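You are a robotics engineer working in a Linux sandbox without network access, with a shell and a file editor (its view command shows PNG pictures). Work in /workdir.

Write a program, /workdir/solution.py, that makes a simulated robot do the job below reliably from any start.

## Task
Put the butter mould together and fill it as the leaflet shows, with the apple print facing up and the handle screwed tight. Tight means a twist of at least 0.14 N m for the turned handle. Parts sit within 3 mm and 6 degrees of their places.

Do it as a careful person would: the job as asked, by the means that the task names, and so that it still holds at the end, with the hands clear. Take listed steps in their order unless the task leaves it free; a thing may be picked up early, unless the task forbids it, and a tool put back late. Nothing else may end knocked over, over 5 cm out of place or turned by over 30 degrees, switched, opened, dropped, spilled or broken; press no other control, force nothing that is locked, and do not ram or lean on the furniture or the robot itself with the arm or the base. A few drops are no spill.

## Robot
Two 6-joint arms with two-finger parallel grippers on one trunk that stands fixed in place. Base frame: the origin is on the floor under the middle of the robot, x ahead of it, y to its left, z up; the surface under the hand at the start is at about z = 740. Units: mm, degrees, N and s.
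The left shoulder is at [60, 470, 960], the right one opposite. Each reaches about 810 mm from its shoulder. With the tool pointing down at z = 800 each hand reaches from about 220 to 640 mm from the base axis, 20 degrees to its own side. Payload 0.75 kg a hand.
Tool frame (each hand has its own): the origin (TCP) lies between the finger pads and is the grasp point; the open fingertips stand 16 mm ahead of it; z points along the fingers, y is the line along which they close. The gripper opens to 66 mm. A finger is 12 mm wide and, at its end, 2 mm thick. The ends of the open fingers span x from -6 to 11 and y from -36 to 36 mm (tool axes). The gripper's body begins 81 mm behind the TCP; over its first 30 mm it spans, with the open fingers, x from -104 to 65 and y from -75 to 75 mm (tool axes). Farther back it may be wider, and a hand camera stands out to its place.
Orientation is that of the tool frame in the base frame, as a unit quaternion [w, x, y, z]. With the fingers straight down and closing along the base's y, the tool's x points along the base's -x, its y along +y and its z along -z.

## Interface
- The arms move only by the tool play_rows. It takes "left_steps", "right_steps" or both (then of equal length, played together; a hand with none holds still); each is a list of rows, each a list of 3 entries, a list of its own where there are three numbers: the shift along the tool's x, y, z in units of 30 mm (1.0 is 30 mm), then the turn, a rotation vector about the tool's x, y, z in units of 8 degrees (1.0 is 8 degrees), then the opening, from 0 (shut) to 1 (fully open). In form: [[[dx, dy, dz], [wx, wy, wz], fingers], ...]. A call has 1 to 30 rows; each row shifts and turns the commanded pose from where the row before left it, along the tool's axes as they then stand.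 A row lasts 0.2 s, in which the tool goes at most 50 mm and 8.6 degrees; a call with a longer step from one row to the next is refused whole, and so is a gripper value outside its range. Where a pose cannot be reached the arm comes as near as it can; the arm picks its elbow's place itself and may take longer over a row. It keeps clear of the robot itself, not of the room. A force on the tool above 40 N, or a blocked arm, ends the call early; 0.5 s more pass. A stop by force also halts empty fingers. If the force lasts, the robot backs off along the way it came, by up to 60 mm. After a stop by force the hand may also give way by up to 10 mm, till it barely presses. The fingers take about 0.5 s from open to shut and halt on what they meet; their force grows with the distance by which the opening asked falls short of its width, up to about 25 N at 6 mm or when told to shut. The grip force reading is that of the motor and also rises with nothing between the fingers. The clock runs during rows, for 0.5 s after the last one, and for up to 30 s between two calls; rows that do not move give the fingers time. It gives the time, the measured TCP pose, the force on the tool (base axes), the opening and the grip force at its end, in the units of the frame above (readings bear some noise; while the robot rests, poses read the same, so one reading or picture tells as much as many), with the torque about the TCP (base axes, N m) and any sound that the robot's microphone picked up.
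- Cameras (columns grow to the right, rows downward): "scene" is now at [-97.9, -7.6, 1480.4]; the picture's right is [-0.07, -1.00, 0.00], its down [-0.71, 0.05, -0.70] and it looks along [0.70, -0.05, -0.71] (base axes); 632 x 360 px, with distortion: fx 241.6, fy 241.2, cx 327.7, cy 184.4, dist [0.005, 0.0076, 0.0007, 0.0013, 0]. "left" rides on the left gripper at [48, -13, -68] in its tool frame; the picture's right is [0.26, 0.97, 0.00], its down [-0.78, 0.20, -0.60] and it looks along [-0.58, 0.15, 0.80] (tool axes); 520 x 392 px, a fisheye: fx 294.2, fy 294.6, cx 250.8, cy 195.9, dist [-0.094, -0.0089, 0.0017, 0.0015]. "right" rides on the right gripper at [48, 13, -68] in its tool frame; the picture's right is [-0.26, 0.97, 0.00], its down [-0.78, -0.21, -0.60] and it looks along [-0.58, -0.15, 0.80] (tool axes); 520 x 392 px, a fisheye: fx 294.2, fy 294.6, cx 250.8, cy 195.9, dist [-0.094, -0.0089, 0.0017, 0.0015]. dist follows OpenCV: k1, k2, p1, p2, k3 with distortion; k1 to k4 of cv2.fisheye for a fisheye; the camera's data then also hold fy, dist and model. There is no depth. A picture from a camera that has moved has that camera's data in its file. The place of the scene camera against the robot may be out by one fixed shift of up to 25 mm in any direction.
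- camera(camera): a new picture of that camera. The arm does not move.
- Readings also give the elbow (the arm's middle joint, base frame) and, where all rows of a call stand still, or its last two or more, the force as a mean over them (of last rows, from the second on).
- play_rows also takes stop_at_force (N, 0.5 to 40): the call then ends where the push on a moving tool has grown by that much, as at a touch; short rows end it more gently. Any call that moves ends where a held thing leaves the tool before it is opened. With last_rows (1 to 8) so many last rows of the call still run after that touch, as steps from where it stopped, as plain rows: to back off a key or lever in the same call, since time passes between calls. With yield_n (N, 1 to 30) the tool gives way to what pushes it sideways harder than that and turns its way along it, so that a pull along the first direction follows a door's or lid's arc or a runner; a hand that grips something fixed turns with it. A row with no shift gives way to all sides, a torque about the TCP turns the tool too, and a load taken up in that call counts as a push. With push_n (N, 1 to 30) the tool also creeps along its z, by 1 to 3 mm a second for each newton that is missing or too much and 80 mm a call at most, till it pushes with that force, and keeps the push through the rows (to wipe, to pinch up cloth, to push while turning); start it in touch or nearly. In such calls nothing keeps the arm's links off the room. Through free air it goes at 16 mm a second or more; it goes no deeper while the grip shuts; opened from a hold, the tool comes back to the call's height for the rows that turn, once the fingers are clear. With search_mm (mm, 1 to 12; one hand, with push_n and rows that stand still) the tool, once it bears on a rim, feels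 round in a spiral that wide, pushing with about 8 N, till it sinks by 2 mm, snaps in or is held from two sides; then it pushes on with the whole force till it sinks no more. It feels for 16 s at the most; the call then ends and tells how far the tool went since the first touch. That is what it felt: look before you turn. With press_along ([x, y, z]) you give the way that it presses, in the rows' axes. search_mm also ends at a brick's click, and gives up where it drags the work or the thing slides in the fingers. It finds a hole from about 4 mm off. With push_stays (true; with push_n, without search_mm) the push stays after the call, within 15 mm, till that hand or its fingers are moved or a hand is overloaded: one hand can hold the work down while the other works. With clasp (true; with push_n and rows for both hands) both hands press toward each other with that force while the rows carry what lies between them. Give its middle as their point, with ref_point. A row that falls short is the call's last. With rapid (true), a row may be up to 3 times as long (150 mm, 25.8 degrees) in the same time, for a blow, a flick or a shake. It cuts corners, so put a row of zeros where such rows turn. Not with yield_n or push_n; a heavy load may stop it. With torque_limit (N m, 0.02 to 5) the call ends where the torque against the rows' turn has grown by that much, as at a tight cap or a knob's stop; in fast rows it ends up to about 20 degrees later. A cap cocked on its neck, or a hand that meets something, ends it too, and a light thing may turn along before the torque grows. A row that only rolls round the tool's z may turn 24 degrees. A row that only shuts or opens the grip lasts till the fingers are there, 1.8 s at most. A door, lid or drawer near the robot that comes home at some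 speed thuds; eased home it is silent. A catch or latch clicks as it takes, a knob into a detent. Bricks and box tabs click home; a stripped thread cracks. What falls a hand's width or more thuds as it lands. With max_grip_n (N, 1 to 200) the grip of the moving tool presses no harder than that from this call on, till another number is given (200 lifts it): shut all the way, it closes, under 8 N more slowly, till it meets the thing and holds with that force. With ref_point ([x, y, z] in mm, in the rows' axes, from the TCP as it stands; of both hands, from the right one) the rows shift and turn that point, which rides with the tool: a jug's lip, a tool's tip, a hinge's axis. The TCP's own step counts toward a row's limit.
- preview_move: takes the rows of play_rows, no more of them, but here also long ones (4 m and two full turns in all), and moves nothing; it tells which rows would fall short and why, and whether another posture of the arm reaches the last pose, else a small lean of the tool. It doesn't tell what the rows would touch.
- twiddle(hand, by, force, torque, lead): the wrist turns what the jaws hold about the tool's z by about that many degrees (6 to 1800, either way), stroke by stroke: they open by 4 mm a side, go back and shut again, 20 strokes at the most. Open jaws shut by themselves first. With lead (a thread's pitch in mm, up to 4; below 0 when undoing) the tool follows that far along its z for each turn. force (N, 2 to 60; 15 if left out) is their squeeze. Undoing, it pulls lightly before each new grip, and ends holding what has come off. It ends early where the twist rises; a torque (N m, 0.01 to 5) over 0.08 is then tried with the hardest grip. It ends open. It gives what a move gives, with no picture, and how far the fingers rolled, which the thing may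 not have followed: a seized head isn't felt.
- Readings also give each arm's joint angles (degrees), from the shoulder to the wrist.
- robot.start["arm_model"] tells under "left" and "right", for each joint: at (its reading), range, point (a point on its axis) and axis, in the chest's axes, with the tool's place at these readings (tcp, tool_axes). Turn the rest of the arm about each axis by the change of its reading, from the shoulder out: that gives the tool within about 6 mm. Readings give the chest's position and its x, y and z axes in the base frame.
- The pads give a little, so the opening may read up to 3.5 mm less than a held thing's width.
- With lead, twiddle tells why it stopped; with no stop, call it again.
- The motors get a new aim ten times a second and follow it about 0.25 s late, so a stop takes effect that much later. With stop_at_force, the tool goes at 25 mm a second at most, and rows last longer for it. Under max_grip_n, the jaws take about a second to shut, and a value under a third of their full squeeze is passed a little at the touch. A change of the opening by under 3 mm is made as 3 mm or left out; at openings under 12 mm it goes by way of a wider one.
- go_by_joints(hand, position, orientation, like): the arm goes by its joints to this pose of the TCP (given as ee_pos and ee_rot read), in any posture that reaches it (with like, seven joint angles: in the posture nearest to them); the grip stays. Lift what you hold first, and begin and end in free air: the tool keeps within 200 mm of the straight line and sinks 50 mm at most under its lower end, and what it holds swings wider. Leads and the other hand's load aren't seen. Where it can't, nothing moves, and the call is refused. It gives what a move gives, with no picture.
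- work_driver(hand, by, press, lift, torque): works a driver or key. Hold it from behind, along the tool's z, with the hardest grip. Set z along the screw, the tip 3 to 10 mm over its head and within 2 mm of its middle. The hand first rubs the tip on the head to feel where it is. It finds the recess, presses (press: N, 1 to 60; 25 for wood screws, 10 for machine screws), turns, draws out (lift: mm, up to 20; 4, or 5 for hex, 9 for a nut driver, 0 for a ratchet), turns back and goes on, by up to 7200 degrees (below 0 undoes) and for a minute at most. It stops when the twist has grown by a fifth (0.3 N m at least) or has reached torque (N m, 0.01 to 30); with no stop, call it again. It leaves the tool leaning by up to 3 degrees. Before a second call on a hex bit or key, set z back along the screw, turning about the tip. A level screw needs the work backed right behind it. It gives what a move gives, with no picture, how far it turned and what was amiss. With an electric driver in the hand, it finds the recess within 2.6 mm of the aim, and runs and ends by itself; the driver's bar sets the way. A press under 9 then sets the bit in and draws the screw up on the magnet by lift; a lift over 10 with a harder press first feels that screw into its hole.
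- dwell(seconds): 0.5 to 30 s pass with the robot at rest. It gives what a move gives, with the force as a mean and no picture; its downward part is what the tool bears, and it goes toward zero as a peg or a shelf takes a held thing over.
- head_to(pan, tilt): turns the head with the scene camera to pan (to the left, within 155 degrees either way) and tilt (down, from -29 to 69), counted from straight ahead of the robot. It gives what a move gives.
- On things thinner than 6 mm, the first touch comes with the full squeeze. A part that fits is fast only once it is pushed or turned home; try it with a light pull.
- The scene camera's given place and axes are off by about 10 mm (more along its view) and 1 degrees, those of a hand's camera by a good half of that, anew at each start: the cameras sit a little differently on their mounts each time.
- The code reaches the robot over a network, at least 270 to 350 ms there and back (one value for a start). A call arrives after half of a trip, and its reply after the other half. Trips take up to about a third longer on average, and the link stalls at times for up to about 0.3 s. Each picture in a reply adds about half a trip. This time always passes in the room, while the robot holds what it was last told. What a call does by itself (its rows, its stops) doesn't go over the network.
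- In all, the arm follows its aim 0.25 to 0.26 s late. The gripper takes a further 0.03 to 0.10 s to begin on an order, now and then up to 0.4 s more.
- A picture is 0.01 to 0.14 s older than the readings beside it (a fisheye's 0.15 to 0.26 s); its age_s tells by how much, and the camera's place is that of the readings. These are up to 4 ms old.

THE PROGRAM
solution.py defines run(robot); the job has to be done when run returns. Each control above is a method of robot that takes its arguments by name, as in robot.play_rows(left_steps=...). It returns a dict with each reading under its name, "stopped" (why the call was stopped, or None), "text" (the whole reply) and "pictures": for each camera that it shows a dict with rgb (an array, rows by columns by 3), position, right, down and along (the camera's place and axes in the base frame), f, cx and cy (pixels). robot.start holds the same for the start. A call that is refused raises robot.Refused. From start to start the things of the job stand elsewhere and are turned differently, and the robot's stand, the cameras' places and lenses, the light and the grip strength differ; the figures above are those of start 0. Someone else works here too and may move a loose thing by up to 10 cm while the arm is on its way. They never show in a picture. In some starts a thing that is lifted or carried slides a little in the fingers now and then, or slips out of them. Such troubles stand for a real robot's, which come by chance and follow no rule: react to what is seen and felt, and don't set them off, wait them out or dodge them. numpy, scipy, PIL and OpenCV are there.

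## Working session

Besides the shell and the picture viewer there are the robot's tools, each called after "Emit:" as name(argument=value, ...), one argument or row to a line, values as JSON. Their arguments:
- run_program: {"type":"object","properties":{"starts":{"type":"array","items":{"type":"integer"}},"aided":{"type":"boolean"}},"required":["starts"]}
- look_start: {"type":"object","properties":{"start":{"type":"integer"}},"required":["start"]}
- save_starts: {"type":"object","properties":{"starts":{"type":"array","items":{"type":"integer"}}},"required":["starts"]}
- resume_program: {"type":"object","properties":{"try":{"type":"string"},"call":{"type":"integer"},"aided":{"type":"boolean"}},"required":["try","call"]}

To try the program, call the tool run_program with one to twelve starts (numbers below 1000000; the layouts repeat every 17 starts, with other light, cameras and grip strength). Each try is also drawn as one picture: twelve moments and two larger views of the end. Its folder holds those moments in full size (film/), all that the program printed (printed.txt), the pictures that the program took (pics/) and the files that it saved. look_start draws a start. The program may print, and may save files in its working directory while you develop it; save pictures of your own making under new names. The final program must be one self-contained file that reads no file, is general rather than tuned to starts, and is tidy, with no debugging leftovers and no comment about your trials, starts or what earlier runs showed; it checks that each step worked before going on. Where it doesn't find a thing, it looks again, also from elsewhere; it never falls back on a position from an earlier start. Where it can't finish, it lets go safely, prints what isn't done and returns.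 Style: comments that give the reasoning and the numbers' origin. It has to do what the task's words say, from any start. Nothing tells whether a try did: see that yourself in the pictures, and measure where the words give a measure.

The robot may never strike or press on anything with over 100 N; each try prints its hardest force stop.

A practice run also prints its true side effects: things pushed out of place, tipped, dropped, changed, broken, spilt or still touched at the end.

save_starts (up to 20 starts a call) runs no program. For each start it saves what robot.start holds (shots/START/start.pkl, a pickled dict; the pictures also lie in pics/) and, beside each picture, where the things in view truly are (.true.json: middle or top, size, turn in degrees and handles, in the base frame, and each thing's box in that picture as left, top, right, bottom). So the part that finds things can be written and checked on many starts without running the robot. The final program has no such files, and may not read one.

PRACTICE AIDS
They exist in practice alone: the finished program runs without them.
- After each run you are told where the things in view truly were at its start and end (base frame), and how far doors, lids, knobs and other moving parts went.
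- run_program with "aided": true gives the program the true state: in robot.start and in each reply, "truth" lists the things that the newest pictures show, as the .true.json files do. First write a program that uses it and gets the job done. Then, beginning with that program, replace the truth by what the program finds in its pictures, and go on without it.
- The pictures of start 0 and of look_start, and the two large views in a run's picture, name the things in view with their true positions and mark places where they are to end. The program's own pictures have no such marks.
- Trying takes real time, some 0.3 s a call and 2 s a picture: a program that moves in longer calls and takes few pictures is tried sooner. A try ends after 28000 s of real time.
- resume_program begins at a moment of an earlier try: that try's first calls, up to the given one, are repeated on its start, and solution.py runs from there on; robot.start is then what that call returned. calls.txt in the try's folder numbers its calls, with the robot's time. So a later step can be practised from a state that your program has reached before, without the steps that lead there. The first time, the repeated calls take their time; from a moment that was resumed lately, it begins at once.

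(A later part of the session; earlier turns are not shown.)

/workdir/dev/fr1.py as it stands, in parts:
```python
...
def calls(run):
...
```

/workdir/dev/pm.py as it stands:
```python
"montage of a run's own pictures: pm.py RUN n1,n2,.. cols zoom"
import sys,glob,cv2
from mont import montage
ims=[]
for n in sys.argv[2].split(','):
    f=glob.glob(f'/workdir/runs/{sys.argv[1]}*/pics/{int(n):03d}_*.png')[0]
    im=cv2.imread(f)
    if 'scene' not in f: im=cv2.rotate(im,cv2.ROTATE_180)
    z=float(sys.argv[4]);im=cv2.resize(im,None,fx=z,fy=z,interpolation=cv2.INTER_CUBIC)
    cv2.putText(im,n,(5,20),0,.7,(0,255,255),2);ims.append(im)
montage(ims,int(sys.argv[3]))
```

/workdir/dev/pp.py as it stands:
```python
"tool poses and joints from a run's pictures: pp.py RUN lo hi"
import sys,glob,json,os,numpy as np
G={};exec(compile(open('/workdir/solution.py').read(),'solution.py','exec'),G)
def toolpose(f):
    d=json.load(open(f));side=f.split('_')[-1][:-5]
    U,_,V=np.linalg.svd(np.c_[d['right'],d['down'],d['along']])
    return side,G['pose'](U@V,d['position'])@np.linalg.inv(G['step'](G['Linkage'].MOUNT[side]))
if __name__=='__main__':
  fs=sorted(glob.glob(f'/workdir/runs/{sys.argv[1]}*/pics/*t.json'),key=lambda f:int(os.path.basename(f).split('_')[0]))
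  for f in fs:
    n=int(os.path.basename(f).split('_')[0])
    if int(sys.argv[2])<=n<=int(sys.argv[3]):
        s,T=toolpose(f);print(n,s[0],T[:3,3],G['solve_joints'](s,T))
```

Emit:
run_program(
  starts=[195,196,197,201,202,207,208,209,210,211,222],
)

```text
start 195: the program ran to its end; ended at 1900 s after 567 calls; force stops 0; side effects: none; picture: runs/063_start195/film.png
truly, at the start (base frame, mm): mould base middle [530.0, 20.0, 756.0], turned 6.0 degrees; apple print board middle [522.0, 208.0, 746.0], turned -15.0 degrees; grooved side middle [582.0, 352.0, 786.0], turned -86.0 degrees; end board middle [545.0, -143.0, 781.0], turned -26.0 degrees; mould clamp middle [655.0, -282.0, 759.0], turned 58.0 degrees; grooved side middle [638.0, 356.0, 786.0], turned 94.0 degrees; end board middle [592.0, -166.0, 781.0], turned -26.0 degrees; mould clamp middle [438.0, -339.0, 759.0], turned 124.0 degrees; butter block middle [308.0, 39.0, 762.0], turned 122.0 degrees; pressing board middle [272.0, 292.0, 755.0], turned -131.0 degrees; turned handle middle [475.0, -415.0, 757.0], turned 61.0 degrees; butter slate middle [445.0, -170.0, 743.0], turned -90.0 degrees; short rack middle [568.0, -154.0, 750.0], turned -116.0 degrees
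truly, at the end (base frame, mm): mould base middle [341.0, 0.0, 756.0], turned -45.0 degrees; apple print board middle [341.0, 0.0, 770.0], turned -45.0 degrees; grooved side middle [316.0, -26.0, 792.0], turned -45.0 degrees; end board middle [301.0, 39.0, 797.0], turned -45.0 degrees; mould clamp middle [393.0, -53.0, 824.0], turned 135.0 degrees; grooved side middle [367.0, 25.0, 792.0], turned 135.0 degrees; end board middle [382.0, -41.0, 797.0], turned -45.0 degrees; mould clamp middle [289.0, 52.0, 824.0], turned 135.0 degrees; butter block middle [342.0, 0.0, 798.0], turned 135.0 degrees; pressing board middle [341.0, -1.0, 835.0], turned -47.0 degrees; turned handle middle [341.0, -1.0, 857.0], turned 135.0 degrees
Mishap: stopped in row 6 (left hand): the held thing left the tool; the commanded pose is now the measured one. Looking again.
Mishap: the end is not seen in its seat. Looking again.
Mishap: stopped in row 11 (right hand): the held thing left the tool; the commanded pose is now the measured one. Looking again.
The mould is put together and filled, and its handle is tight.

start 196: the program ran to its end; ended at 1881 s after 554 calls; force stops 0; side effects: none; picture: runs/063_start196/film.png
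truly, at the start (base frame, mm): mould base middle [552.0, 60.0, 756.0], turned -87.0 degrees; apple print board middle [287.0, 219.0, 746.0], turned -94.0 degrees; grooved side middle [502.0, 346.0, 786.0], turned -123.0 degrees; end board middle [610.0, -139.0, 781.0], turned -11.0 degrees; mould clamp middle [395.0, -377.0, 759.0], turned -128.0 degrees; grooved side middle [549.0, 315.0, 786.0], turned 57.0 degrees; end board middle [661.0, -148.0, 781.0], turned -11.0 degrees; mould clamp middle [742.0, -282.0, 759.0], turned -42.0 degrees; butter block middle [409.0, 129.0, 762.0], turned -58.0 degrees; pressing board middle [287.0, 436.0, 755.0], turned 30.0 degrees; turned handle middle [548.0, -133.0, 757.0], turned -123.0 degrees; butter slate middle [445.0, -170.0, 743.0], turned -90.0 degrees; long rack middle [525.0, 330.0, 750.0], turned -123.0 degrees; short rack middle [635.0, -144.0, 750.0], turned -101.0 degrees
truly, at the end (base frame, mm): mould base middle [296.0, -23.0, 756.0], turned -77.0 degrees; grooved side middle [331.0, -16.0, 792.0], turned 103.0 degrees; end board middle [284.0, 32.0, 797.0], turned -77.0 degrees; mould clamp middle [279.0, 49.0, 824.0], turned 103.0 degrees; grooved side middle [261.0, -32.0, 792.0], turned -77.0 degrees; end board middle [309.0, -79.0, 797.0], turned -77.0 degrees; mould clamp middle [312.0, -96.0, 824.0], turned -77.0 degrees; pressing board middle [296.0, -25.0, 835.0], turned -79.0 degrees; turned handle middle [296.0, -25.0, 857.0], turned -85.0 degrees
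The mould is put together and filled, and its handle is tight.

start 197: the program ran to its end; ended at 1762 s after 531 calls; force stops 0; side effects: none; picture: runs/063_start197/film.png
truly, at the start (base frame, mm): mould base middle [541.0, 56.0, 756.0], turned 86.0 degrees; apple print board middle [365.0, 60.0, 746.0], turned -70.0 degrees; grooved side middle [524.0, 318.0, 786.0], turned -89.0 degrees; end board middle [622.0, -138.0, 781.0], turned -3.0 degrees; mould clamp middle [447.0, -394.0, 759.0], turned -60.0 degrees; grooved side middle [580.0, 318.0, 786.0], turned 91.0 degrees; end board middle [674.0, -140.0, 781.0], turned -3.0 degrees; mould clamp middle [421.0, -290.0, 759.0], turned -122.0 degrees; butter block middle [410.0, -121.0, 768.0], turned 158.0 degrees; pressing board middle [385.0, 284.0, 755.0], turned 67.0 degrees; turned handle middle [545.0, -294.0, 757.0], turned -112.0 degrees; butter slate middle [450.0, -150.0, 743.0], turned -110.0 degrees; short rack middle [648.0, -139.0, 750.0], turned -93.0 degrees; long rack middle [552.0, 318.0, 750.0], turned -89.0 degrees
truly, at the end (base frame, mm): mould base middle [329.0, 11.0, 756.0], turned -165.0 degrees; grooved side middle [337.0, -23.0, 792.0], turned 14.0 degrees; end board middle [273.0, -2.0, 797.0], turned 14.0 degrees; mould clamp middle [401.0, 31.0, 824.0], turned -166.0 degrees; grooved side middle [320.0, 47.0, 792.0], turned -166.0 degrees; end board middle [384.0, 26.0, 797.0], turned 14.0 degrees; mould clamp middle [257.0, -6.0, 824.0], turned -166.0 degrees; pressing board middle [330.0, 12.0, 835.0], turned -168.0 degrees; turned handle middle [330.0, 12.0, 857.0], turned -152.0 degrees
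The mould is put together and filled, and its handle is tight.

start 201: the program ran to its end; ended at 1648 s after 487 calls; force stops 0; side effects: none; picture: runs/063_start201/film.png
truly, at the start (base frame, mm): mould base middle [517.0, 34.0, 756.0], turned 164.0 degrees; apple print board middle [457.0, 332.0, 746.0], turned -63.0 degrees; grooved side middle [585.0, 245.0, 786.0], turned -70.0 degrees; end board middle [632.0, -193.0, 781.0], turned -32.0 degrees; mould clamp middle [582.0, -338.0, 759.0], turned 70.0 degrees; grooved side middle [637.0, 264.0, 786.0], turned 110.0 degrees; end board middle [676.0, -220.0, 781.0], turned -32.0 degrees; mould clamp middle [303.0, -179.0, 759.0], turned -168.0 degrees; butter block middle [470.0, -190.0, 769.0], turned -164.0 degrees; pressing board middle [289.0, 317.0, 755.0], turned -140.0 degrees; turned handle middle [419.0, -416.0, 757.0], turned -166.0 degrees; butter slate middle [466.0, -151.0, 743.0], turned -107.0 degrees; short rack middle [654.0, -206.0, 750.0], turned -122.0 degrees
truly, at the end (base frame, mm): mould base middle [329.0, -2.0, 756.0], turned 151.0 degrees; grooved side middle [312.0, -34.0, 792.0], turned -30.0 degrees; end board middle [379.0, -31.0, 797.0], turned -30.0 degrees; mould clamp middle [395.0, -39.0, 824.0], turned 150.0 degrees; grooved side middle [348.0, 29.0, 792.0], turned 150.0 degrees; end board middle [280.0, 25.0, 797.0], turned -30.0 degrees; mould clamp middle [266.0, 35.0, 824.0], turned -30.0 degrees; pressing board middle [330.0, -3.0, 835.0], turned -32.0 degrees; turned handle middle [330.0, -3.0, 857.0], turned 154.0 degrees
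The mould is put together and filled, and its handle is tight.

start 202: the program ran to its end; ended at 1845 s after 548 calls; force stops 0; side effects: none; picture: runs/063_start202/film.png
truly, at the start (base frame, mm): mould base middle [488.0, 69.0, 756.0], turned -88.0 degrees; apple print board middle [632.0, 210.0, 746.0], turned -5.0 degrees; grooved side middle [588.0, 354.0, 786.0], turned -92.0 degrees; end board middle [530.0, -111.0, 781.0], turned -3.0 degrees; mould clamp middle [592.0, -226.0, 759.0], turned -22.0 degrees; grooved side middle [644.0, 352.0, 786.0], turned 88.0 degrees; end board middle [582.0, -113.0, 781.0], turned -3.0 degrees; mould clamp middle [477.0, -364.0, 759.0], turned -74.0 degrees; butter block middle [312.0, -28.0, 762.0], turned -172.0 degrees; pressing board middle [333.0, 415.0, 755.0], turned -100.0 degrees; turned handle middle [650.0, -330.0, 757.0], turned -50.0 degrees; butter slate middle [445.0, -170.0, 743.0], turned -90.0 degrees; short rack middle [556.0, -112.0, 750.0], turned -93.0 degrees
truly, at the end (base frame, mm): mould base middle [294.0, -38.0, 756.0], turned -91.0 degrees; apple print board middle [294.0, -38.0, 770.0], turned -91.0 degrees; grooved side middle [258.0, -37.0, 792.0], turned -91.0 degrees; end board middle [295.0, 20.0, 797.0], turned -91.0 degrees; mould clamp middle [293.0, -111.0, 824.0], turned 89.0 degrees; grooved side middle [330.0, -38.0, 792.0], turned 89.0 degrees; end board middle [294.0, -94.0, 797.0], turned -91.0 degrees; mould clamp middle [295.0, 36.0, 824.0], turned -91.0 degrees; butter block middle [294.0, -37.0, 798.0], turned -91.0 degrees; pressing board middle [294.0, -36.0, 835.0], turned 87.0 degrees; turned handle middle [294.0, -36.0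, 857.0], turned -89.0 degrees
The mould is put together and filled, and its handle is tight.

start 207: the program ran to its end; ended at 1611 s after 488 calls; force stops 0; side effects: none; picture: runs/063_start207/film.png
truly, at the start (base frame, mm): mould base middle [370.0, 253.0, 756.0], turned 21.0 degrees; apple print board middle [551.0, 85.0, 746.0], turned 37.0 degrees; grooved side middle [554.0, 327.0, 786.0], turned -89.0 degrees; end board middle [535.0, -19.0, 781.0], turned -11.0 degrees; mould clamp middle [526.0, -262.0, 759.0], turned 173.0 degrees; grooved side middle [610.0, 327.0, 786.0], turned 91.0 degrees; end board middle [586.0, -29.0, 781.0], turned -11.0 degrees; mould clamp middle [605.0, -275.0, 759.0], turned -13.0 degrees; butter block middle [455.0, -332.0, 762.0], turned 89.0 degrees; pressing board middle [483.0, 482.0, 755.0], turned 104.0 degrees; turned handle middle [608.0, -121.0, 757.0], turned 170.0 degrees; butter slate middle [445.0, -170.0, 743.0], turned -90.0 degrees; short rack middle [560.0, -24.0, 750.0], turned -101.0 degrees; long rack middle [582.0, 327.0, 750.0], turned -89.0 degrees
truly, at the end (base frame, mm): mould base middle [329.0, -13.0, 756.0], turned 135.0 degrees; apple print board middle [329.0, -13.0, 770.0], turned 135.0 degrees; grooved side middle [304.0, -39.0, 792.0], turned -45.0 degrees; end board middle [369.0, -53.0, 797.0], turned -45.0 degrees; mould clamp middle [277.0, 39.0, 824.0], turned 135.0 degrees; grooved side middle [354.0, 12.0, 792.0], turned 135.0 degrees; end board middle [289.0, 27.0, 797.0], turned -45.0 degrees; mould clamp middle [382.0, -66.0, 824.0], turned -45.0 degrees; butter block middle [329.0, -13.0, 798.0], turned -45.0 degrees; pressing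 board middle [329.0, -13.0, 835.0], turned 133.0 degrees; turned handle middle [329.0, -13.0, 857.0], turned 125.0 degrees
The mould is put together and filled, and its handle is tight.

start 208: the program ran to its end; ended at 1621 s after 482 calls; force stops 0; side effects: none; picture: runs/063_start208/film.png
truly, at the start (base frame, mm): mould base middle [374.0, 115.0, 756.0], turned 38.0 degrees; apple print board middle [436.0, 331.0, 746.0], turned 19.0 degrees; grooved side middle [559.0, 313.0, 786.0], turned -107.0 degrees; end board middle [569.0, -162.0, 781.0], turned -9.0 degrees; mould clamp middle [604.0, -282.0, 759.0], turned -179.0 degrees; grooved side middle [612.0, 297.0, 786.0], turned 73.0 degrees; end board middle [620.0, -170.0, 781.0], turned -9.0 degrees; mould clamp middle [570.0, 24.0, 759.0], turned 131.0 degrees; butter block middle [249.0, -219.0, 762.0], turned 20.0 degrees; pressing board middle [439.0, 455.0, 755.0], turned 47.0 degrees; turned handle middle [734.0, -342.0, 757.0], turned 97.0 degrees; butter slate middle [445.0, -170.0, 743.0], turned -90.0 degrees; short rack middle [595.0, -166.0, 750.0], turned -99.0 degrees; long rack middle [586.0, 305.0, 750.0], turned -107.0 degrees
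truly, at the end (base frame, mm): mould base middle [325.0, -10.0, 756.0], turned 1.0 degrees; grooved side middle [326.0, -46.0, 792.0], turned 0.0 degrees; end board middle [269.0, -10.0, 797.0], turned -179.0 degrees; mould clamp middle [252.0, -10.0, 824.0], turned -180.0 degrees; grooved side middle [325.0, 26.0, 792.0], turned -180.0 degrees; end board middle [383.0, -9.0, 797.0], turned 0.0 degrees; mould clamp middle [400.0, -9.0, 824.0], turned -180.0 degrees; pressing board middle [326.0, -9.0, 835.0], turned 178.0 degrees; turned handle middle [326.0, -9.0, 857.0], turned 170.0 degrees
The mould is put together and filled, and its handle is tight.

start 209: the program ran to its end; ended at 1790 s after 547 calls; force stops 3, the hardest at 44 N; side effects: none; picture: runs/063_start209/film.png
truly, at the start (base frame, mm): mould base middle [434.0, 87.0, 756.0], turned 129.0 degrees; apple print board middle [656.0, 431.0, 746.0], turned 88.0 degrees; grooved side middle [533.0, 359.0, 786.0], turned -95.0 degrees; end board middle [541.0, -102.0, 781.0], turned -7.0 degrees; mould clamp middle [725.0, -333.0, 759.0], turned -173.0 degrees; grooved side middle [589.0, 354.0, 786.0], turned 85.0 degrees; end board middle [592.0, -108.0, 781.0], turned -7.0 degrees; mould clamp middle [586.0, -230.0, 759.0], turned 153.0 degrees; butter block middle [440.0, -175.0, 769.0], turned -142.0 degrees; pressing board middle [305.0, 395.0, 755.0], turned -15.0 degrees; turned handle middle [457.0, -315.0, 757.0], turned 68.0 degrees; butter slate middle [452.0, -131.0, 743.0], turned -79.0 degrees; long rack middle [561.0, 356.0, 750.0], turned -95.0 degrees; short rack middle [566.0, -105.0, 750.0], turned -97.0 degrees
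truly, at the end (base frame, mm): mould base middle [303.0, -39.0, 756.0], turned 105.0 degrees; grooved side middle [338.0, -29.0, 792.0], turned 105.0 degrees; end board middle [318.0, -93.0, 797.0], turned 105.0 degrees; mould clamp middle [284.0, 33.0, 824.0], turned -75.0 degrees; grooved side middle [268.0, -48.0, 792.0], turned -75.0 degrees; end board middle [289.0, 17.0, 797.0], turned -75.0 degrees; mould clamp middle [322.0, -110.0, 824.0], turned 105.0 degrees; pressing board middle [303.0, -38.0, 835.0], turned 103.0 degrees; turned handle middle [303.0, -38.0, 857.0], turned 107.0 degrees
Mishap: the press is not where it was. Looking again.
Mishap: no clear way for the left arm. Looking again.
Mishap: stopped in row 9 (left hand): the force on the tool passed its limit at 43 N (the readings are from after the stop); the commanded pose is now the measured one. Looking again.
The mould is put together and filled, and its handle is tight.

start 210: the program ran to its end; ended at 1876 s after 582 calls; force stops 0; side effects: none; picture: runs/063_start210/film.png
truly, at the start (base frame, mm): mould base middle [460.0, -33.0, 756.0], turned 32.0 degrees; apple print board middle [253.0, 92.0, 746.0], turned 127.0 degrees; grooved side middle [593.0, 198.0, 786.0], turned -95.0 degrees; end board middle [549.0, -265.0, 781.0], turned 7.0 degrees; mould clamp middle [657.0, -200.0, 759.0], turned -178.0 degrees; grooved side middle [648.0, 193.0, 786.0], turned 85.0 degrees; end board middle [600.0, -259.0, 781.0], turned 7.0 degrees; mould clamp middle [284.0, -337.0, 759.0], turned 25.0 degrees; butter block middle [363.0, -214.0, 767.0], turned 160.0 degrees; pressing board middle [297.0, 314.0, 755.0], turned 173.0 degrees; turned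 handle middle [606.0, -398.0, 757.0], turned 176.0 degrees; butter slate middle [437.0, -258.0, 743.0], turned -81.0 degrees; short rack middle [574.0, -262.0, 750.0], turned -83.0 degrees
truly, at the end (base frame, mm): mould base middle [334.0, -65.0, 756.0], turned -15.0 degrees; grooved side middle [325.0, -99.0, 792.0], turned -16.0 degrees; end board middle [281.0, -49.0, 797.0], turned -16.0 degrees; mould clamp middle [406.0, -84.0, 824.0], turned 164.0 degrees; grooved side middle [344.0, -30.0, 792.0], turned 164.0 degrees; end board middle [390.0, -79.0, 797.0], turned 164.0 degrees; mould clamp middle [264.0, -44.0, 824.0], turned 164.0 degrees; pressing board middle [335.0, -64.0, 835.0], turned -18.0 degrees; turned handle middle [335.0, -64.0, 857.0], turned -29.0 degrees
Mishap: the end is not seen in its seat. Looking again.
The mould is put together and filled, and its handle is tight.

start 211: the program ran to its end; ended at 1698 s after 503 calls; force stops 0; side effects: none; picture: runs/063_start211/film.png
truly, at the start (base frame, mm): mould base middle [457.0, 144.0, 756.0], turned -99.0 degrees; apple print board middle [321.0, 310.0, 746.0], turned -87.0 degrees; grooved side middle [573.0, 309.0, 786.0], turned -90.0 degrees; end board middle [563.0, -101.0, 781.0], turned 7.0 degrees; mould clamp middle [603.0, 51.0, 759.0], turned -168.0 degrees; grooved side middle [629.0, 308.0, 786.0], turned 90.0 degrees; end board middle [614.0, -95.0, 781.0], turned 7.0 degrees; mould clamp middle [711.0, -225.0, 759.0], turned -119.0 degrees; butter block middle [433.0, -209.0, 762.0], turned -80.0 degrees; pressing board middle [728.0, 398.0, 755.0], turned 18.0 degrees; turned handle middle [449.0, -316.0, 757.0], turned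 92.0 degrees; butter slate middle [445.0, -70.0, 743.0], turned -90.0 degrees; short rack middle [588.0, -98.0, 750.0], turned -83.0 degrees; long rack middle [601.0, 309.0, 750.0], turned -90.0 degrees
truly, at the end (base frame, mm): mould base middle [289.0, -24.0, 756.0], turned -92.0 degrees; grooved side middle [253.0, -24.0, 792.0], turned -92.0 degrees; end board middle [292.0, 32.0, 797.0], turned -92.0 degrees; mould clamp middle [291.0, 49.0, 824.0], turned -92.0 degrees; grooved side middle [325.0, -26.0, 792.0], turned 88.0 degrees; end board middle [288.0, -82.0, 797.0], turned -92.0 degrees; mould clamp middle [286.0, -98.0, 824.0], turned -92.0 degrees; pressing board middle [289.0, -25.0, 835.0], turned -94.0 degrees; turned handle middle [289.0, -25.0, 857.0], turned -90.0 degrees
The mould is put together and filled, and its handle is tight.

start 222: the program ran to its end; ended at 1898 s after 593 calls; force stops 0; side effects: none; picture: runs/063_start222/film.png
truly, at the start (base frame, mm): mould base middle [437.0, 31.0, 756.0], turned 19.0 degrees; apple print board middle [381.0, 293.0, 746.0], turned 98.0 degrees; grooved side middle [500.0, 330.0, 786.0], turned -105.0 degrees; end board middle [594.0, -162.0, 781.0], turned 22.0 degrees; mould clamp middle [596.0, 86.0, 759.0], turned 178.0 degrees; grooved side middle [554.0, 315.0, 786.0], turned 75.0 degrees; end board middle [642.0, -142.0, 781.0], turned 22.0 degrees; mould clamp middle [246.0, -109.0, 759.0], turned 134.0 degrees; butter block middle [740.0, -382.0, 762.0], turned -139.0 degrees; pressing board middle [394.0, 482.0, 755.0], turned -42.0 degrees; turned handle middle [364.0, -219.0, 757.0], turned -16.0 degrees; long rack middle [527.0, 322.0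, 750.0], turned -105.0 degrees; butter slate middle [445.0, -170.0, 743.0], turned -90.0 degrees
truly, at the end (base frame, mm): mould base middle [319.0, 32.0, 756.0], turned 1.0 degrees; grooved side middle [319.0, -4.0, 792.0], turned 1.0 degrees; end board middle [262.0, 32.0, 797.0], turned 0.0 degrees; mould clamp middle [393.0, 33.0, 824.0], turned -179.0 degrees; grooved side middle [319.0, 68.0, 792.0], turned -179.0 degrees; end board middle [376.0, 32.0, 797.0], turned 1.0 degrees; mould clamp middle [246.0, 31.0, 824.0], turned 1.0 degrees; pressing board middle [318.0, 32.0, 835.0], turned 179.0 degrees; turned handle middle [318.0, 32.0, 857.0], turned -170.0 degrees
Mishap: stopped in row 4 (left hand): the held thing left the tool; the commanded pose is now the measured one. Looking again.
Mishap: stopped in row 10 (left hand): the held thing left the tool; the commanded pose is now the measured one. Looking again.
The mould is put together and filled, and its handle is tight.
```

```bash
cd /workdir; cat > /tmp/m.py <<'EOF'
import numpy as np
D={195:"341 0 -45|316 -26 -45|301 39 -45|393 -53 135|367 25 135|382 -41 -45|289 52 135|341 -1 -47",
196:"296 -23 -77|331 -16 103|284 32 -77|279 49 103|261 -32 -77|309 -79 -77|312 -96 -77|296 -25 -79",
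197:"329 11 -165|337 -23 14|273 -2 14|401 31 -166|320 47 -166|384 26 14|257 -6 -166|330 12 -168",
201:"329 -2 151|312 -34 -30|379 -31 -30|395 -39 150|348 29 150|280 25 -30|266 35 -30|330 -3 -32",
202:"294 -38 -91|258 -37 -91|295 20 -91|293 -111 89|330 -38 89|294 -94 -91|295 36 -91|294 -36 87",
207:"329 -13 135|304 -39 -45|369 -53 -45|277 39 135|354 12 135|289 27 -45|382 -66 -45|329 -13 133",
208:"325 -10 1|326 -46 0|269 -10 -179|252 -10 -180|325 26 -180|383 -9 0|400 -9 -180|326 -9 178",
209:"303 -39 105|338 -29 105|318 -93 105|284 33 -75|268 -48 -75|289 17 -75|322 -110 105|303 -38 103",
210:"334 -65 -15|325 -99 -16|281 -49 -16|406 -84 164|344 -30 164|390 -79 164|264 -44 164|335 -64 -18",
211:"289 -24 -92|253 -24 -92|292 32 -92|291 49 -92|325 -26 88|288 -82 -92|286 -98 -92|289 -25 -94",
222:"319 32 1|319 -4 1|262 32 0|393 33 -179|319 68 -179|376 32 1|246 31 1|318 32 179"}
N=[(0,35.8),(56.9,0),(74.35,0)]*2+[(0,0)]
for s,t in D.items():
    v=np.array([p.split() for p in t.split('|')],float);a=np.radians(v[0,2]);R=np.array([[np.cos(a),-np.sin(a)],[np.sin(a),np.cos(a)]])
    e=np.linalg.norm(abs((v[1:,:2]-v[0,:2])@R)-N,axis=1);print(s,e.round(1),'max',e.max().round(1),'deg',abs((v[1:,2]-v[0,2]+90)%180-90).max())
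EOF
python /tmp/m.py; ls runs/063_start209/pics | grep png | tr '\n' ' ' | tail -c 900; cd dev; python pp.py 063_start209 480 620
```

```text
195 [0.8 1.3 0.7 0.8 1.1 0.8 1. ] max 1.3 deg 2.0
196 [1.1 0.9 0.5 1.  0.6 0.9 2. ] max 2.0 deg 2.0
197 [1.4 2.  0.8 1.4 0.3 2.3 1.4] max 2.3 deg 3.0
201 [0.8 1.4 1.4 1.7 1.  2.2 1.4] max 2.2 deg 3.0
202 [0.4 1.1 1.4 0.7 1.3 0.5 2. ] max 2.0 deg 2.0
207 [0.8 0.3 0.8 0.4 0.3 0.6 0. ] max 0.8 deg 2.0
208 [0.4 1.3 1.9 0.7 1.1 0.7 1.4] max 1.9 deg 3.0
209 [0.8 1.  0.3 0.5 1.3 0.9 1. ] max 1.3 deg 2.0
210 [0.6 2.3 0.3 0.8 1.3 2.5 1.4] max 2.5 deg 3.0
211 [1.3 1.3 1.4 0.8 1.5 0.5 1. ] max 1.5 deg 2.0
222 [0.7 1.  0.5 0.7 1.  1.4 1. ] max 1.4 deg 2.0
6_right.png 372_right.png 374_right.png 378_right.png 381_right.png 383_right.png 386_right.png 392_right.png 394_right.png 396_right.png 398_right.png 403_right.png 405_right.png 409_right.png 414_right.png 417_right.png 420_left.png 424_left.png 426_left.png 429_left.png 432_left.png 435_left.png 439_left.png 444_left.png 454_left.png 456_left.png 459_left.png 462_left.png 464_left.png 467_left.png 469_left.png 471_left.png 475_left.png 479_left.png 484_left.png 489_left.png 491_left.png 494_left.png 498_right.png 502_right.png 506_right.png 509_right.png 515_right.png 518_right.png 520_right.png 524_right.png 527_right.png 531_right.png 533_right.png 536_right.png 539_right.png 541_right.png 543_right.png 550_right.png 554_right.png 557_right.png 566_right.png 569_right.png 572_right.png 582_right.png 585_right.png 587_right.png 602_right.png 604_right.png 606_right.png 609_right.png 484 l [300.01972841 -35.48450569 860.74892014] [ -62.50916307   30.24342628   91.43205568  -12.48420646   28.22185763
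 -155.73072917]
489 l [301.24701572 -34.29464112 854.62258651] [ -62.49855601   30.75821111   91.85668393  -11.92769348   27.22167326
 -156.4523202 ]
491 l [301.20993198 -36.78343894 849.52737091] [ -62.55320709   31.41031089   92.18316541  -13.13164408   25.49266809
 -155.05868535]
494 l [299.49320699 -35.16050142 891.09724152] [ -62.60341038   27.24967969   90.07069951  -10.7010989    32.29678715
 -157.59933329]
498 r [ 447.30756145 -312.48833436  801.49036479] [  6.08139114  25.54201792 120.52722059  69.26979329  38.22943257
  49.68831492]
502 r [ 442.56850469 -315.69270196  788.05441151] [  5.54903965  27.52047701 120.72140877  70.03039667  38.3954046
  47.19410683]
506 r [ 442.27741068 -314.32986679  785.08040414] [  5.59207619  28.15610059 120.69375107  71.11090966  38.51515442
  45.74235845]
509 r [ 467.62597019 -323.24341519  795.10399462] [   2.91310072   48.20434693   80.78912803   39.27358776   84.49544989
 -142.32250567]
515 r [ 465.69572163 -323.81622658  811.19345622] [   2.75103695   46.08717694   81.59339091   39.43767203   85.84960397
 -140.77528412]
518 r [ 476.1058864  -327.18968341  810.6928787 ] [20.42255276 30.20902841 96.47502329 -4.01685375 54.30375983 75.24995976]
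520 r [ 473.90734421 -323.23243586  804.72092309] [20.96531257 30.73087292 96.93524838 -3.95812039 53.24494764 76.04200734]
524 r [ 474.97801048 -323.44009252  799.1209211 ] [20.84350724 31.84850025 96.2030982  -3.8173799  53.48950313 75.69271463]
527 r [303.69039225 -40.67294169 903.74774926] [ 62.28834653  31.92027043  73.62043903  -4.76553546  75.88536313
 -47.68970623]
531 r [306.16921604 -39.19712082 890.95369578] [ 61.82447783  32.94344408  74.35161638  -4.0624172   73.76761729
 -48.20293139]
533 r [305.72982286 -39.09082458 884.95811409] [ 61.82126242  33.14011729  75.20187711  -3.9497665   72.48729374
 -48.42475641]
536 r [306.19364211 -38.41953946 870.3322612 ] [ 61.88723895  34.25921568  76.1985873   -4.20343135  70.31099147
 -48.11459372]
539 r [306.28249394 -38.70530003 912.70540209] [ 61.86375804  31.73496269  72.1300619   -4.06279616  77.09583007
 -48.16793378]
541 r [305.40577838 -37.27501087 913.56194546] [  61.89315485   31.99073595   71.50917864   -3.70330815   77.62898627
 -153.64782057]
543 r [307.28783975 -39.004107   907.52120489] [  61.68095338   32.21811397   72.31567837   -3.90555127   76.64560311
 -153.82711975]
550 r [308.69949287 -38.76563843 914.00291852] [ 61.46456314  32.11288546  71.21261717  -3.66578094  77.90075937
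 159.90482668]
554 r [308.83348899 -38.23816105 913.27275711] [  61.57743084   32.19321891   71.22736164   -3.91749183   77.72194605
 -153.68510874]
557 r [308.26915137 -38.95965235 905.79501287] [  61.54247454   32.67077636   71.87518464   -3.7943452    76.9744488
 -153.69039422]
566 r [308.18689686 -38.45058771 910.0619088 ] [ 61.51925297  32.54022421  71.25411039  -3.63106355  77.73570992
 159.97357611]
569 r [307.34231454 -38.1558076  910.8347523 ] [  61.60945562   32.50107716   71.1693789    -3.59942632   77.90635859
 -154.02559473]
572 r [307.73647632 -39.77158065 903.53648949] [  61.46040119   32.74173282   72.19243039   -3.56330017   76.7857491
 -153.59942678]
582 r [306.53605203 -38.91186544 911.77438073] [ 61.72086999  32.17891508  71.54619756  -3.78211931  77.78529089
 159.86515432]
585 r [306.32916346 -39.137116   910.108056  ] [  61.72748246   32.31102208   71.64894819   -3.77800098   77.69875874
 -153.9830668 ]
587 r [305.97677717 -38.45485222 902.40799989] [  61.72843179   32.82062644   72.27953945   -3.61030377   76.56723746
 -154.09274605]
602 r [302.916338   -39.16073528 911.71185606] [ 61.77152988  31.62003627  72.4852362   -3.01501357  77.19040433
 -11.98664921]
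604 r [267.06190689 -83.80025291 932.12732231] [63.36623924 13.45464853 97.80838387 -3.96878937 59.92428758 -3.03328023]
606 r [321.29369632 -96.23578701 931.49564882] [ 52.32897478  20.99090936  86.22468065   6.55850184  71.19395743
 -77.72811504]
609 r [250.70182109 -27.51577082 937.39330652] [ 72.17430126  24.92034319  79.64481973 -13.9416128   73.30182366
  68.82069614]
```

View /workdir/runs/063_start209/film.png

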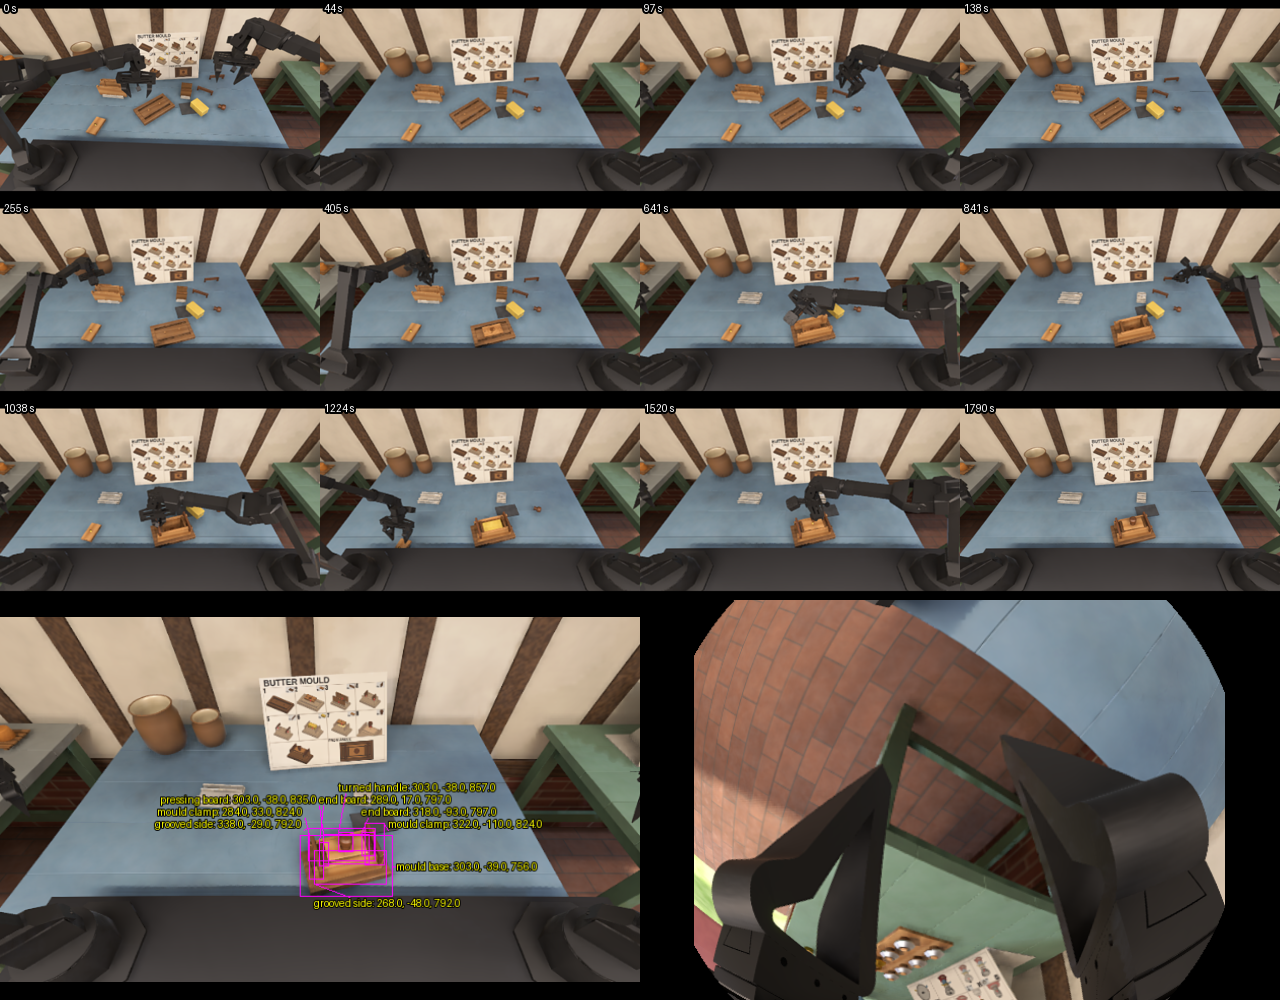

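```bash
cd /workdir/dev; python pp.py 063_start209 418 482; python pm.py 063_start209 420,432,439,444,454,456,459,467,479 3 0.85; python - <<'EOF'
L=[l.split() for l in open('/workdir/runs/063_start209/calls.txt')]
print(' '.join(f"{l[0]}:{l[1]}{'C' if l[3]=='camera' else ''}" for l in L if 1185<float(l[1])<1340))
EOF
grep -n -A22 "^def clearance" ../src/g_plan.py
```

```text
420 l [306.00651886 388.48291063 801.72463369] [-17.57461376   6.01910558 140.66905525  -1.84422314  32.26307118
   0.59695962]
424 l [278.00175219 385.80715269 982.89968209] [-20.67364334 -16.05303383 122.35137764  -0.52359816  81.91325752
  -0.85899049]
426 l [266.81648956 301.90039348 954.01471624] [ -46.62952282  -13.3412336   125.87680891   10.84242935   68.28450593
 -106.11828474]
429 l [325.41015572 494.98829672 906.30537351] [ 17.72121728  -1.69021316 125.71818076 -17.83636223  68.66459017
 136.17179516]
432 l [237.61373584 408.57180079 800.99078143] [-1.75380223e+01  1.10087502e+01  1.38652563e+02 -1.79619132e+00
  5.37855706e+01  9.64999791e-02]
435 l [236.38652551 408.57158274 789.25386428] [-17.4852354   13.51778878 138.85278018  -2.05308099  51.41143441
   0.53482022]
439 l [237.72688288 408.22124848 785.59506745] [-17.3389246   14.42031782 138.61037043  -2.22554025  50.73067469
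   1.31672165]
444 l [291.41887471 417.93492506 781.93877284] [ -7.90288881  26.79629899 121.15394795  -6.20485195  66.20035283
  -1.3280008 ]
454 l [266.73846057 410.30572646 980.22683867] [-15.52599553 -19.24090665 125.73220087  -0.63054006  82.10373847
  -0.69759463]
456 l [281.63641664 312.92767765 905.03302288] [ -47.29012821   -0.8903655   124.93970824   17.67097837   68.26516415
 -130.77995115]
459 l [306.86692002 545.26979397 926.94013881] [ 28.90983279  -4.47971602 124.33790263 -16.17638832  73.87136554
 139.64892085]
462 l [198.63165959 273.35077199 899.69225517] [-7.25891941e+01  1.89198813e-02  1.28415826e+02  2.25489950e+01
  7.35039112e+01 -1.41211771e+02]
464 l [240.53355238 285.98036333 879.38925297] [ -60.94842713    6.56081456  124.7144141    21.13013116   71.95838908
 -145.30442471]
467 l [308.29855405 516.32350164 903.23853782] [ 20.85649861  -1.88886812 126.42230196 -13.87554357  70.36642915
 148.65429687]
469 l [272.22583288 417.39170299 798.80103301] [ -9.18577147  18.22394194 129.08922826  -5.9221299   61.17850663
  -3.51151437]
471 l [272.06883188 416.70051078 786.61941297] [ -9.33396069  20.39544052 129.18941519  -6.11020293  58.87296812
  -3.43817279]
475 l [272.30752156 416.00370146 784.35512739] [ -9.28079204  20.97502439 128.99564494  -6.40934773  58.69474017
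  -3.31006349]
479 l [298.99126075 -31.96675421 870.41704557] [ -62.62248621   29.03740865   90.96991674  -10.47345863   30.82959486
 -157.32507667]
367:1189.5 368:1192.2 369:1192.5C 370:1197.0 371:1197.2C 372:1204.5 373:1206.7 374:1207.0C 375:1223.9 376:1224.2C 377:1228.8 378:1232.5 379:1232.8C 380:1239.0 381:1240.6 382:1245.6 383:1245.9C 384:1255.0 385:1257.4 386:1259.5 387:1262.1 388:1262.4C 389:1269.4 390:1270.8 391:1273.0 392:1275.5 393:1277.6 394:1283.4 395:1287.5 396:1291.5 397:1291.8C 398:1297.2 399:1297.4C 400:1304.5 401:1307.7 402:1307.9C 403:1315.9 404:1319.2 405:1319.5C 406:1321.7 407:1322.0C 408:1329.2 409:1332.8 410:1333.1C 411:1339.6 412:1339.9C
22:def clearance(world, P, ignore=()):
23-    """How far each point is from the table, from what stands on it, and from the robot's trunk and shoulders."""
24-    x, y, z = np.moveaxis(P, -1, 0)
25-    trunk, shoulders = np.maximum(x - 175, z - 832), np.hypot(x - 60, abs(y) - 470) - 115
26-    room = np.min([z - TABLE - world.relief[cells(P)], trunk, shoulders], 0)
27-    for body in world.bodies:
28-        if body not in ignore:
29-            near = norm(P - body.middle(), axis=-1) < body.shape.radius + np.minimum(room, 40)
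30-            room[near] = np.minimum(room[near], body.shape.distance(apply(inv(body.pose()), P[near])))
31-    return room
32-
33-
34-def gaps(body, poses, others, free=True):
35-    """Seen from above, how far the body and its riders keep from the others, and within a map's free cells,
36-    at each of the poses."""
37-    free = np.full(GRID.shape[:2], free, np.uint8)
38-    for other in others:
39-        if not other.rides_on(body):
40-            rows, columns = cells(apply(other.pose(), other.shape.points))
41-            cv2.fillConvexPoly(free, cv2.convexHull(np.int32(np.c_[columns, rows])), 0)
42-    room = CELL * cv2.distanceTransform(free, cv2.DIST_L2, 3).clip(0, 50)
43-    P = np.vstack([apply(inv(body.pose()) @ b.pose(), points[::3])
44-                   for b in body.group() for points in (b.shape.points, b.shape.skin)])
```

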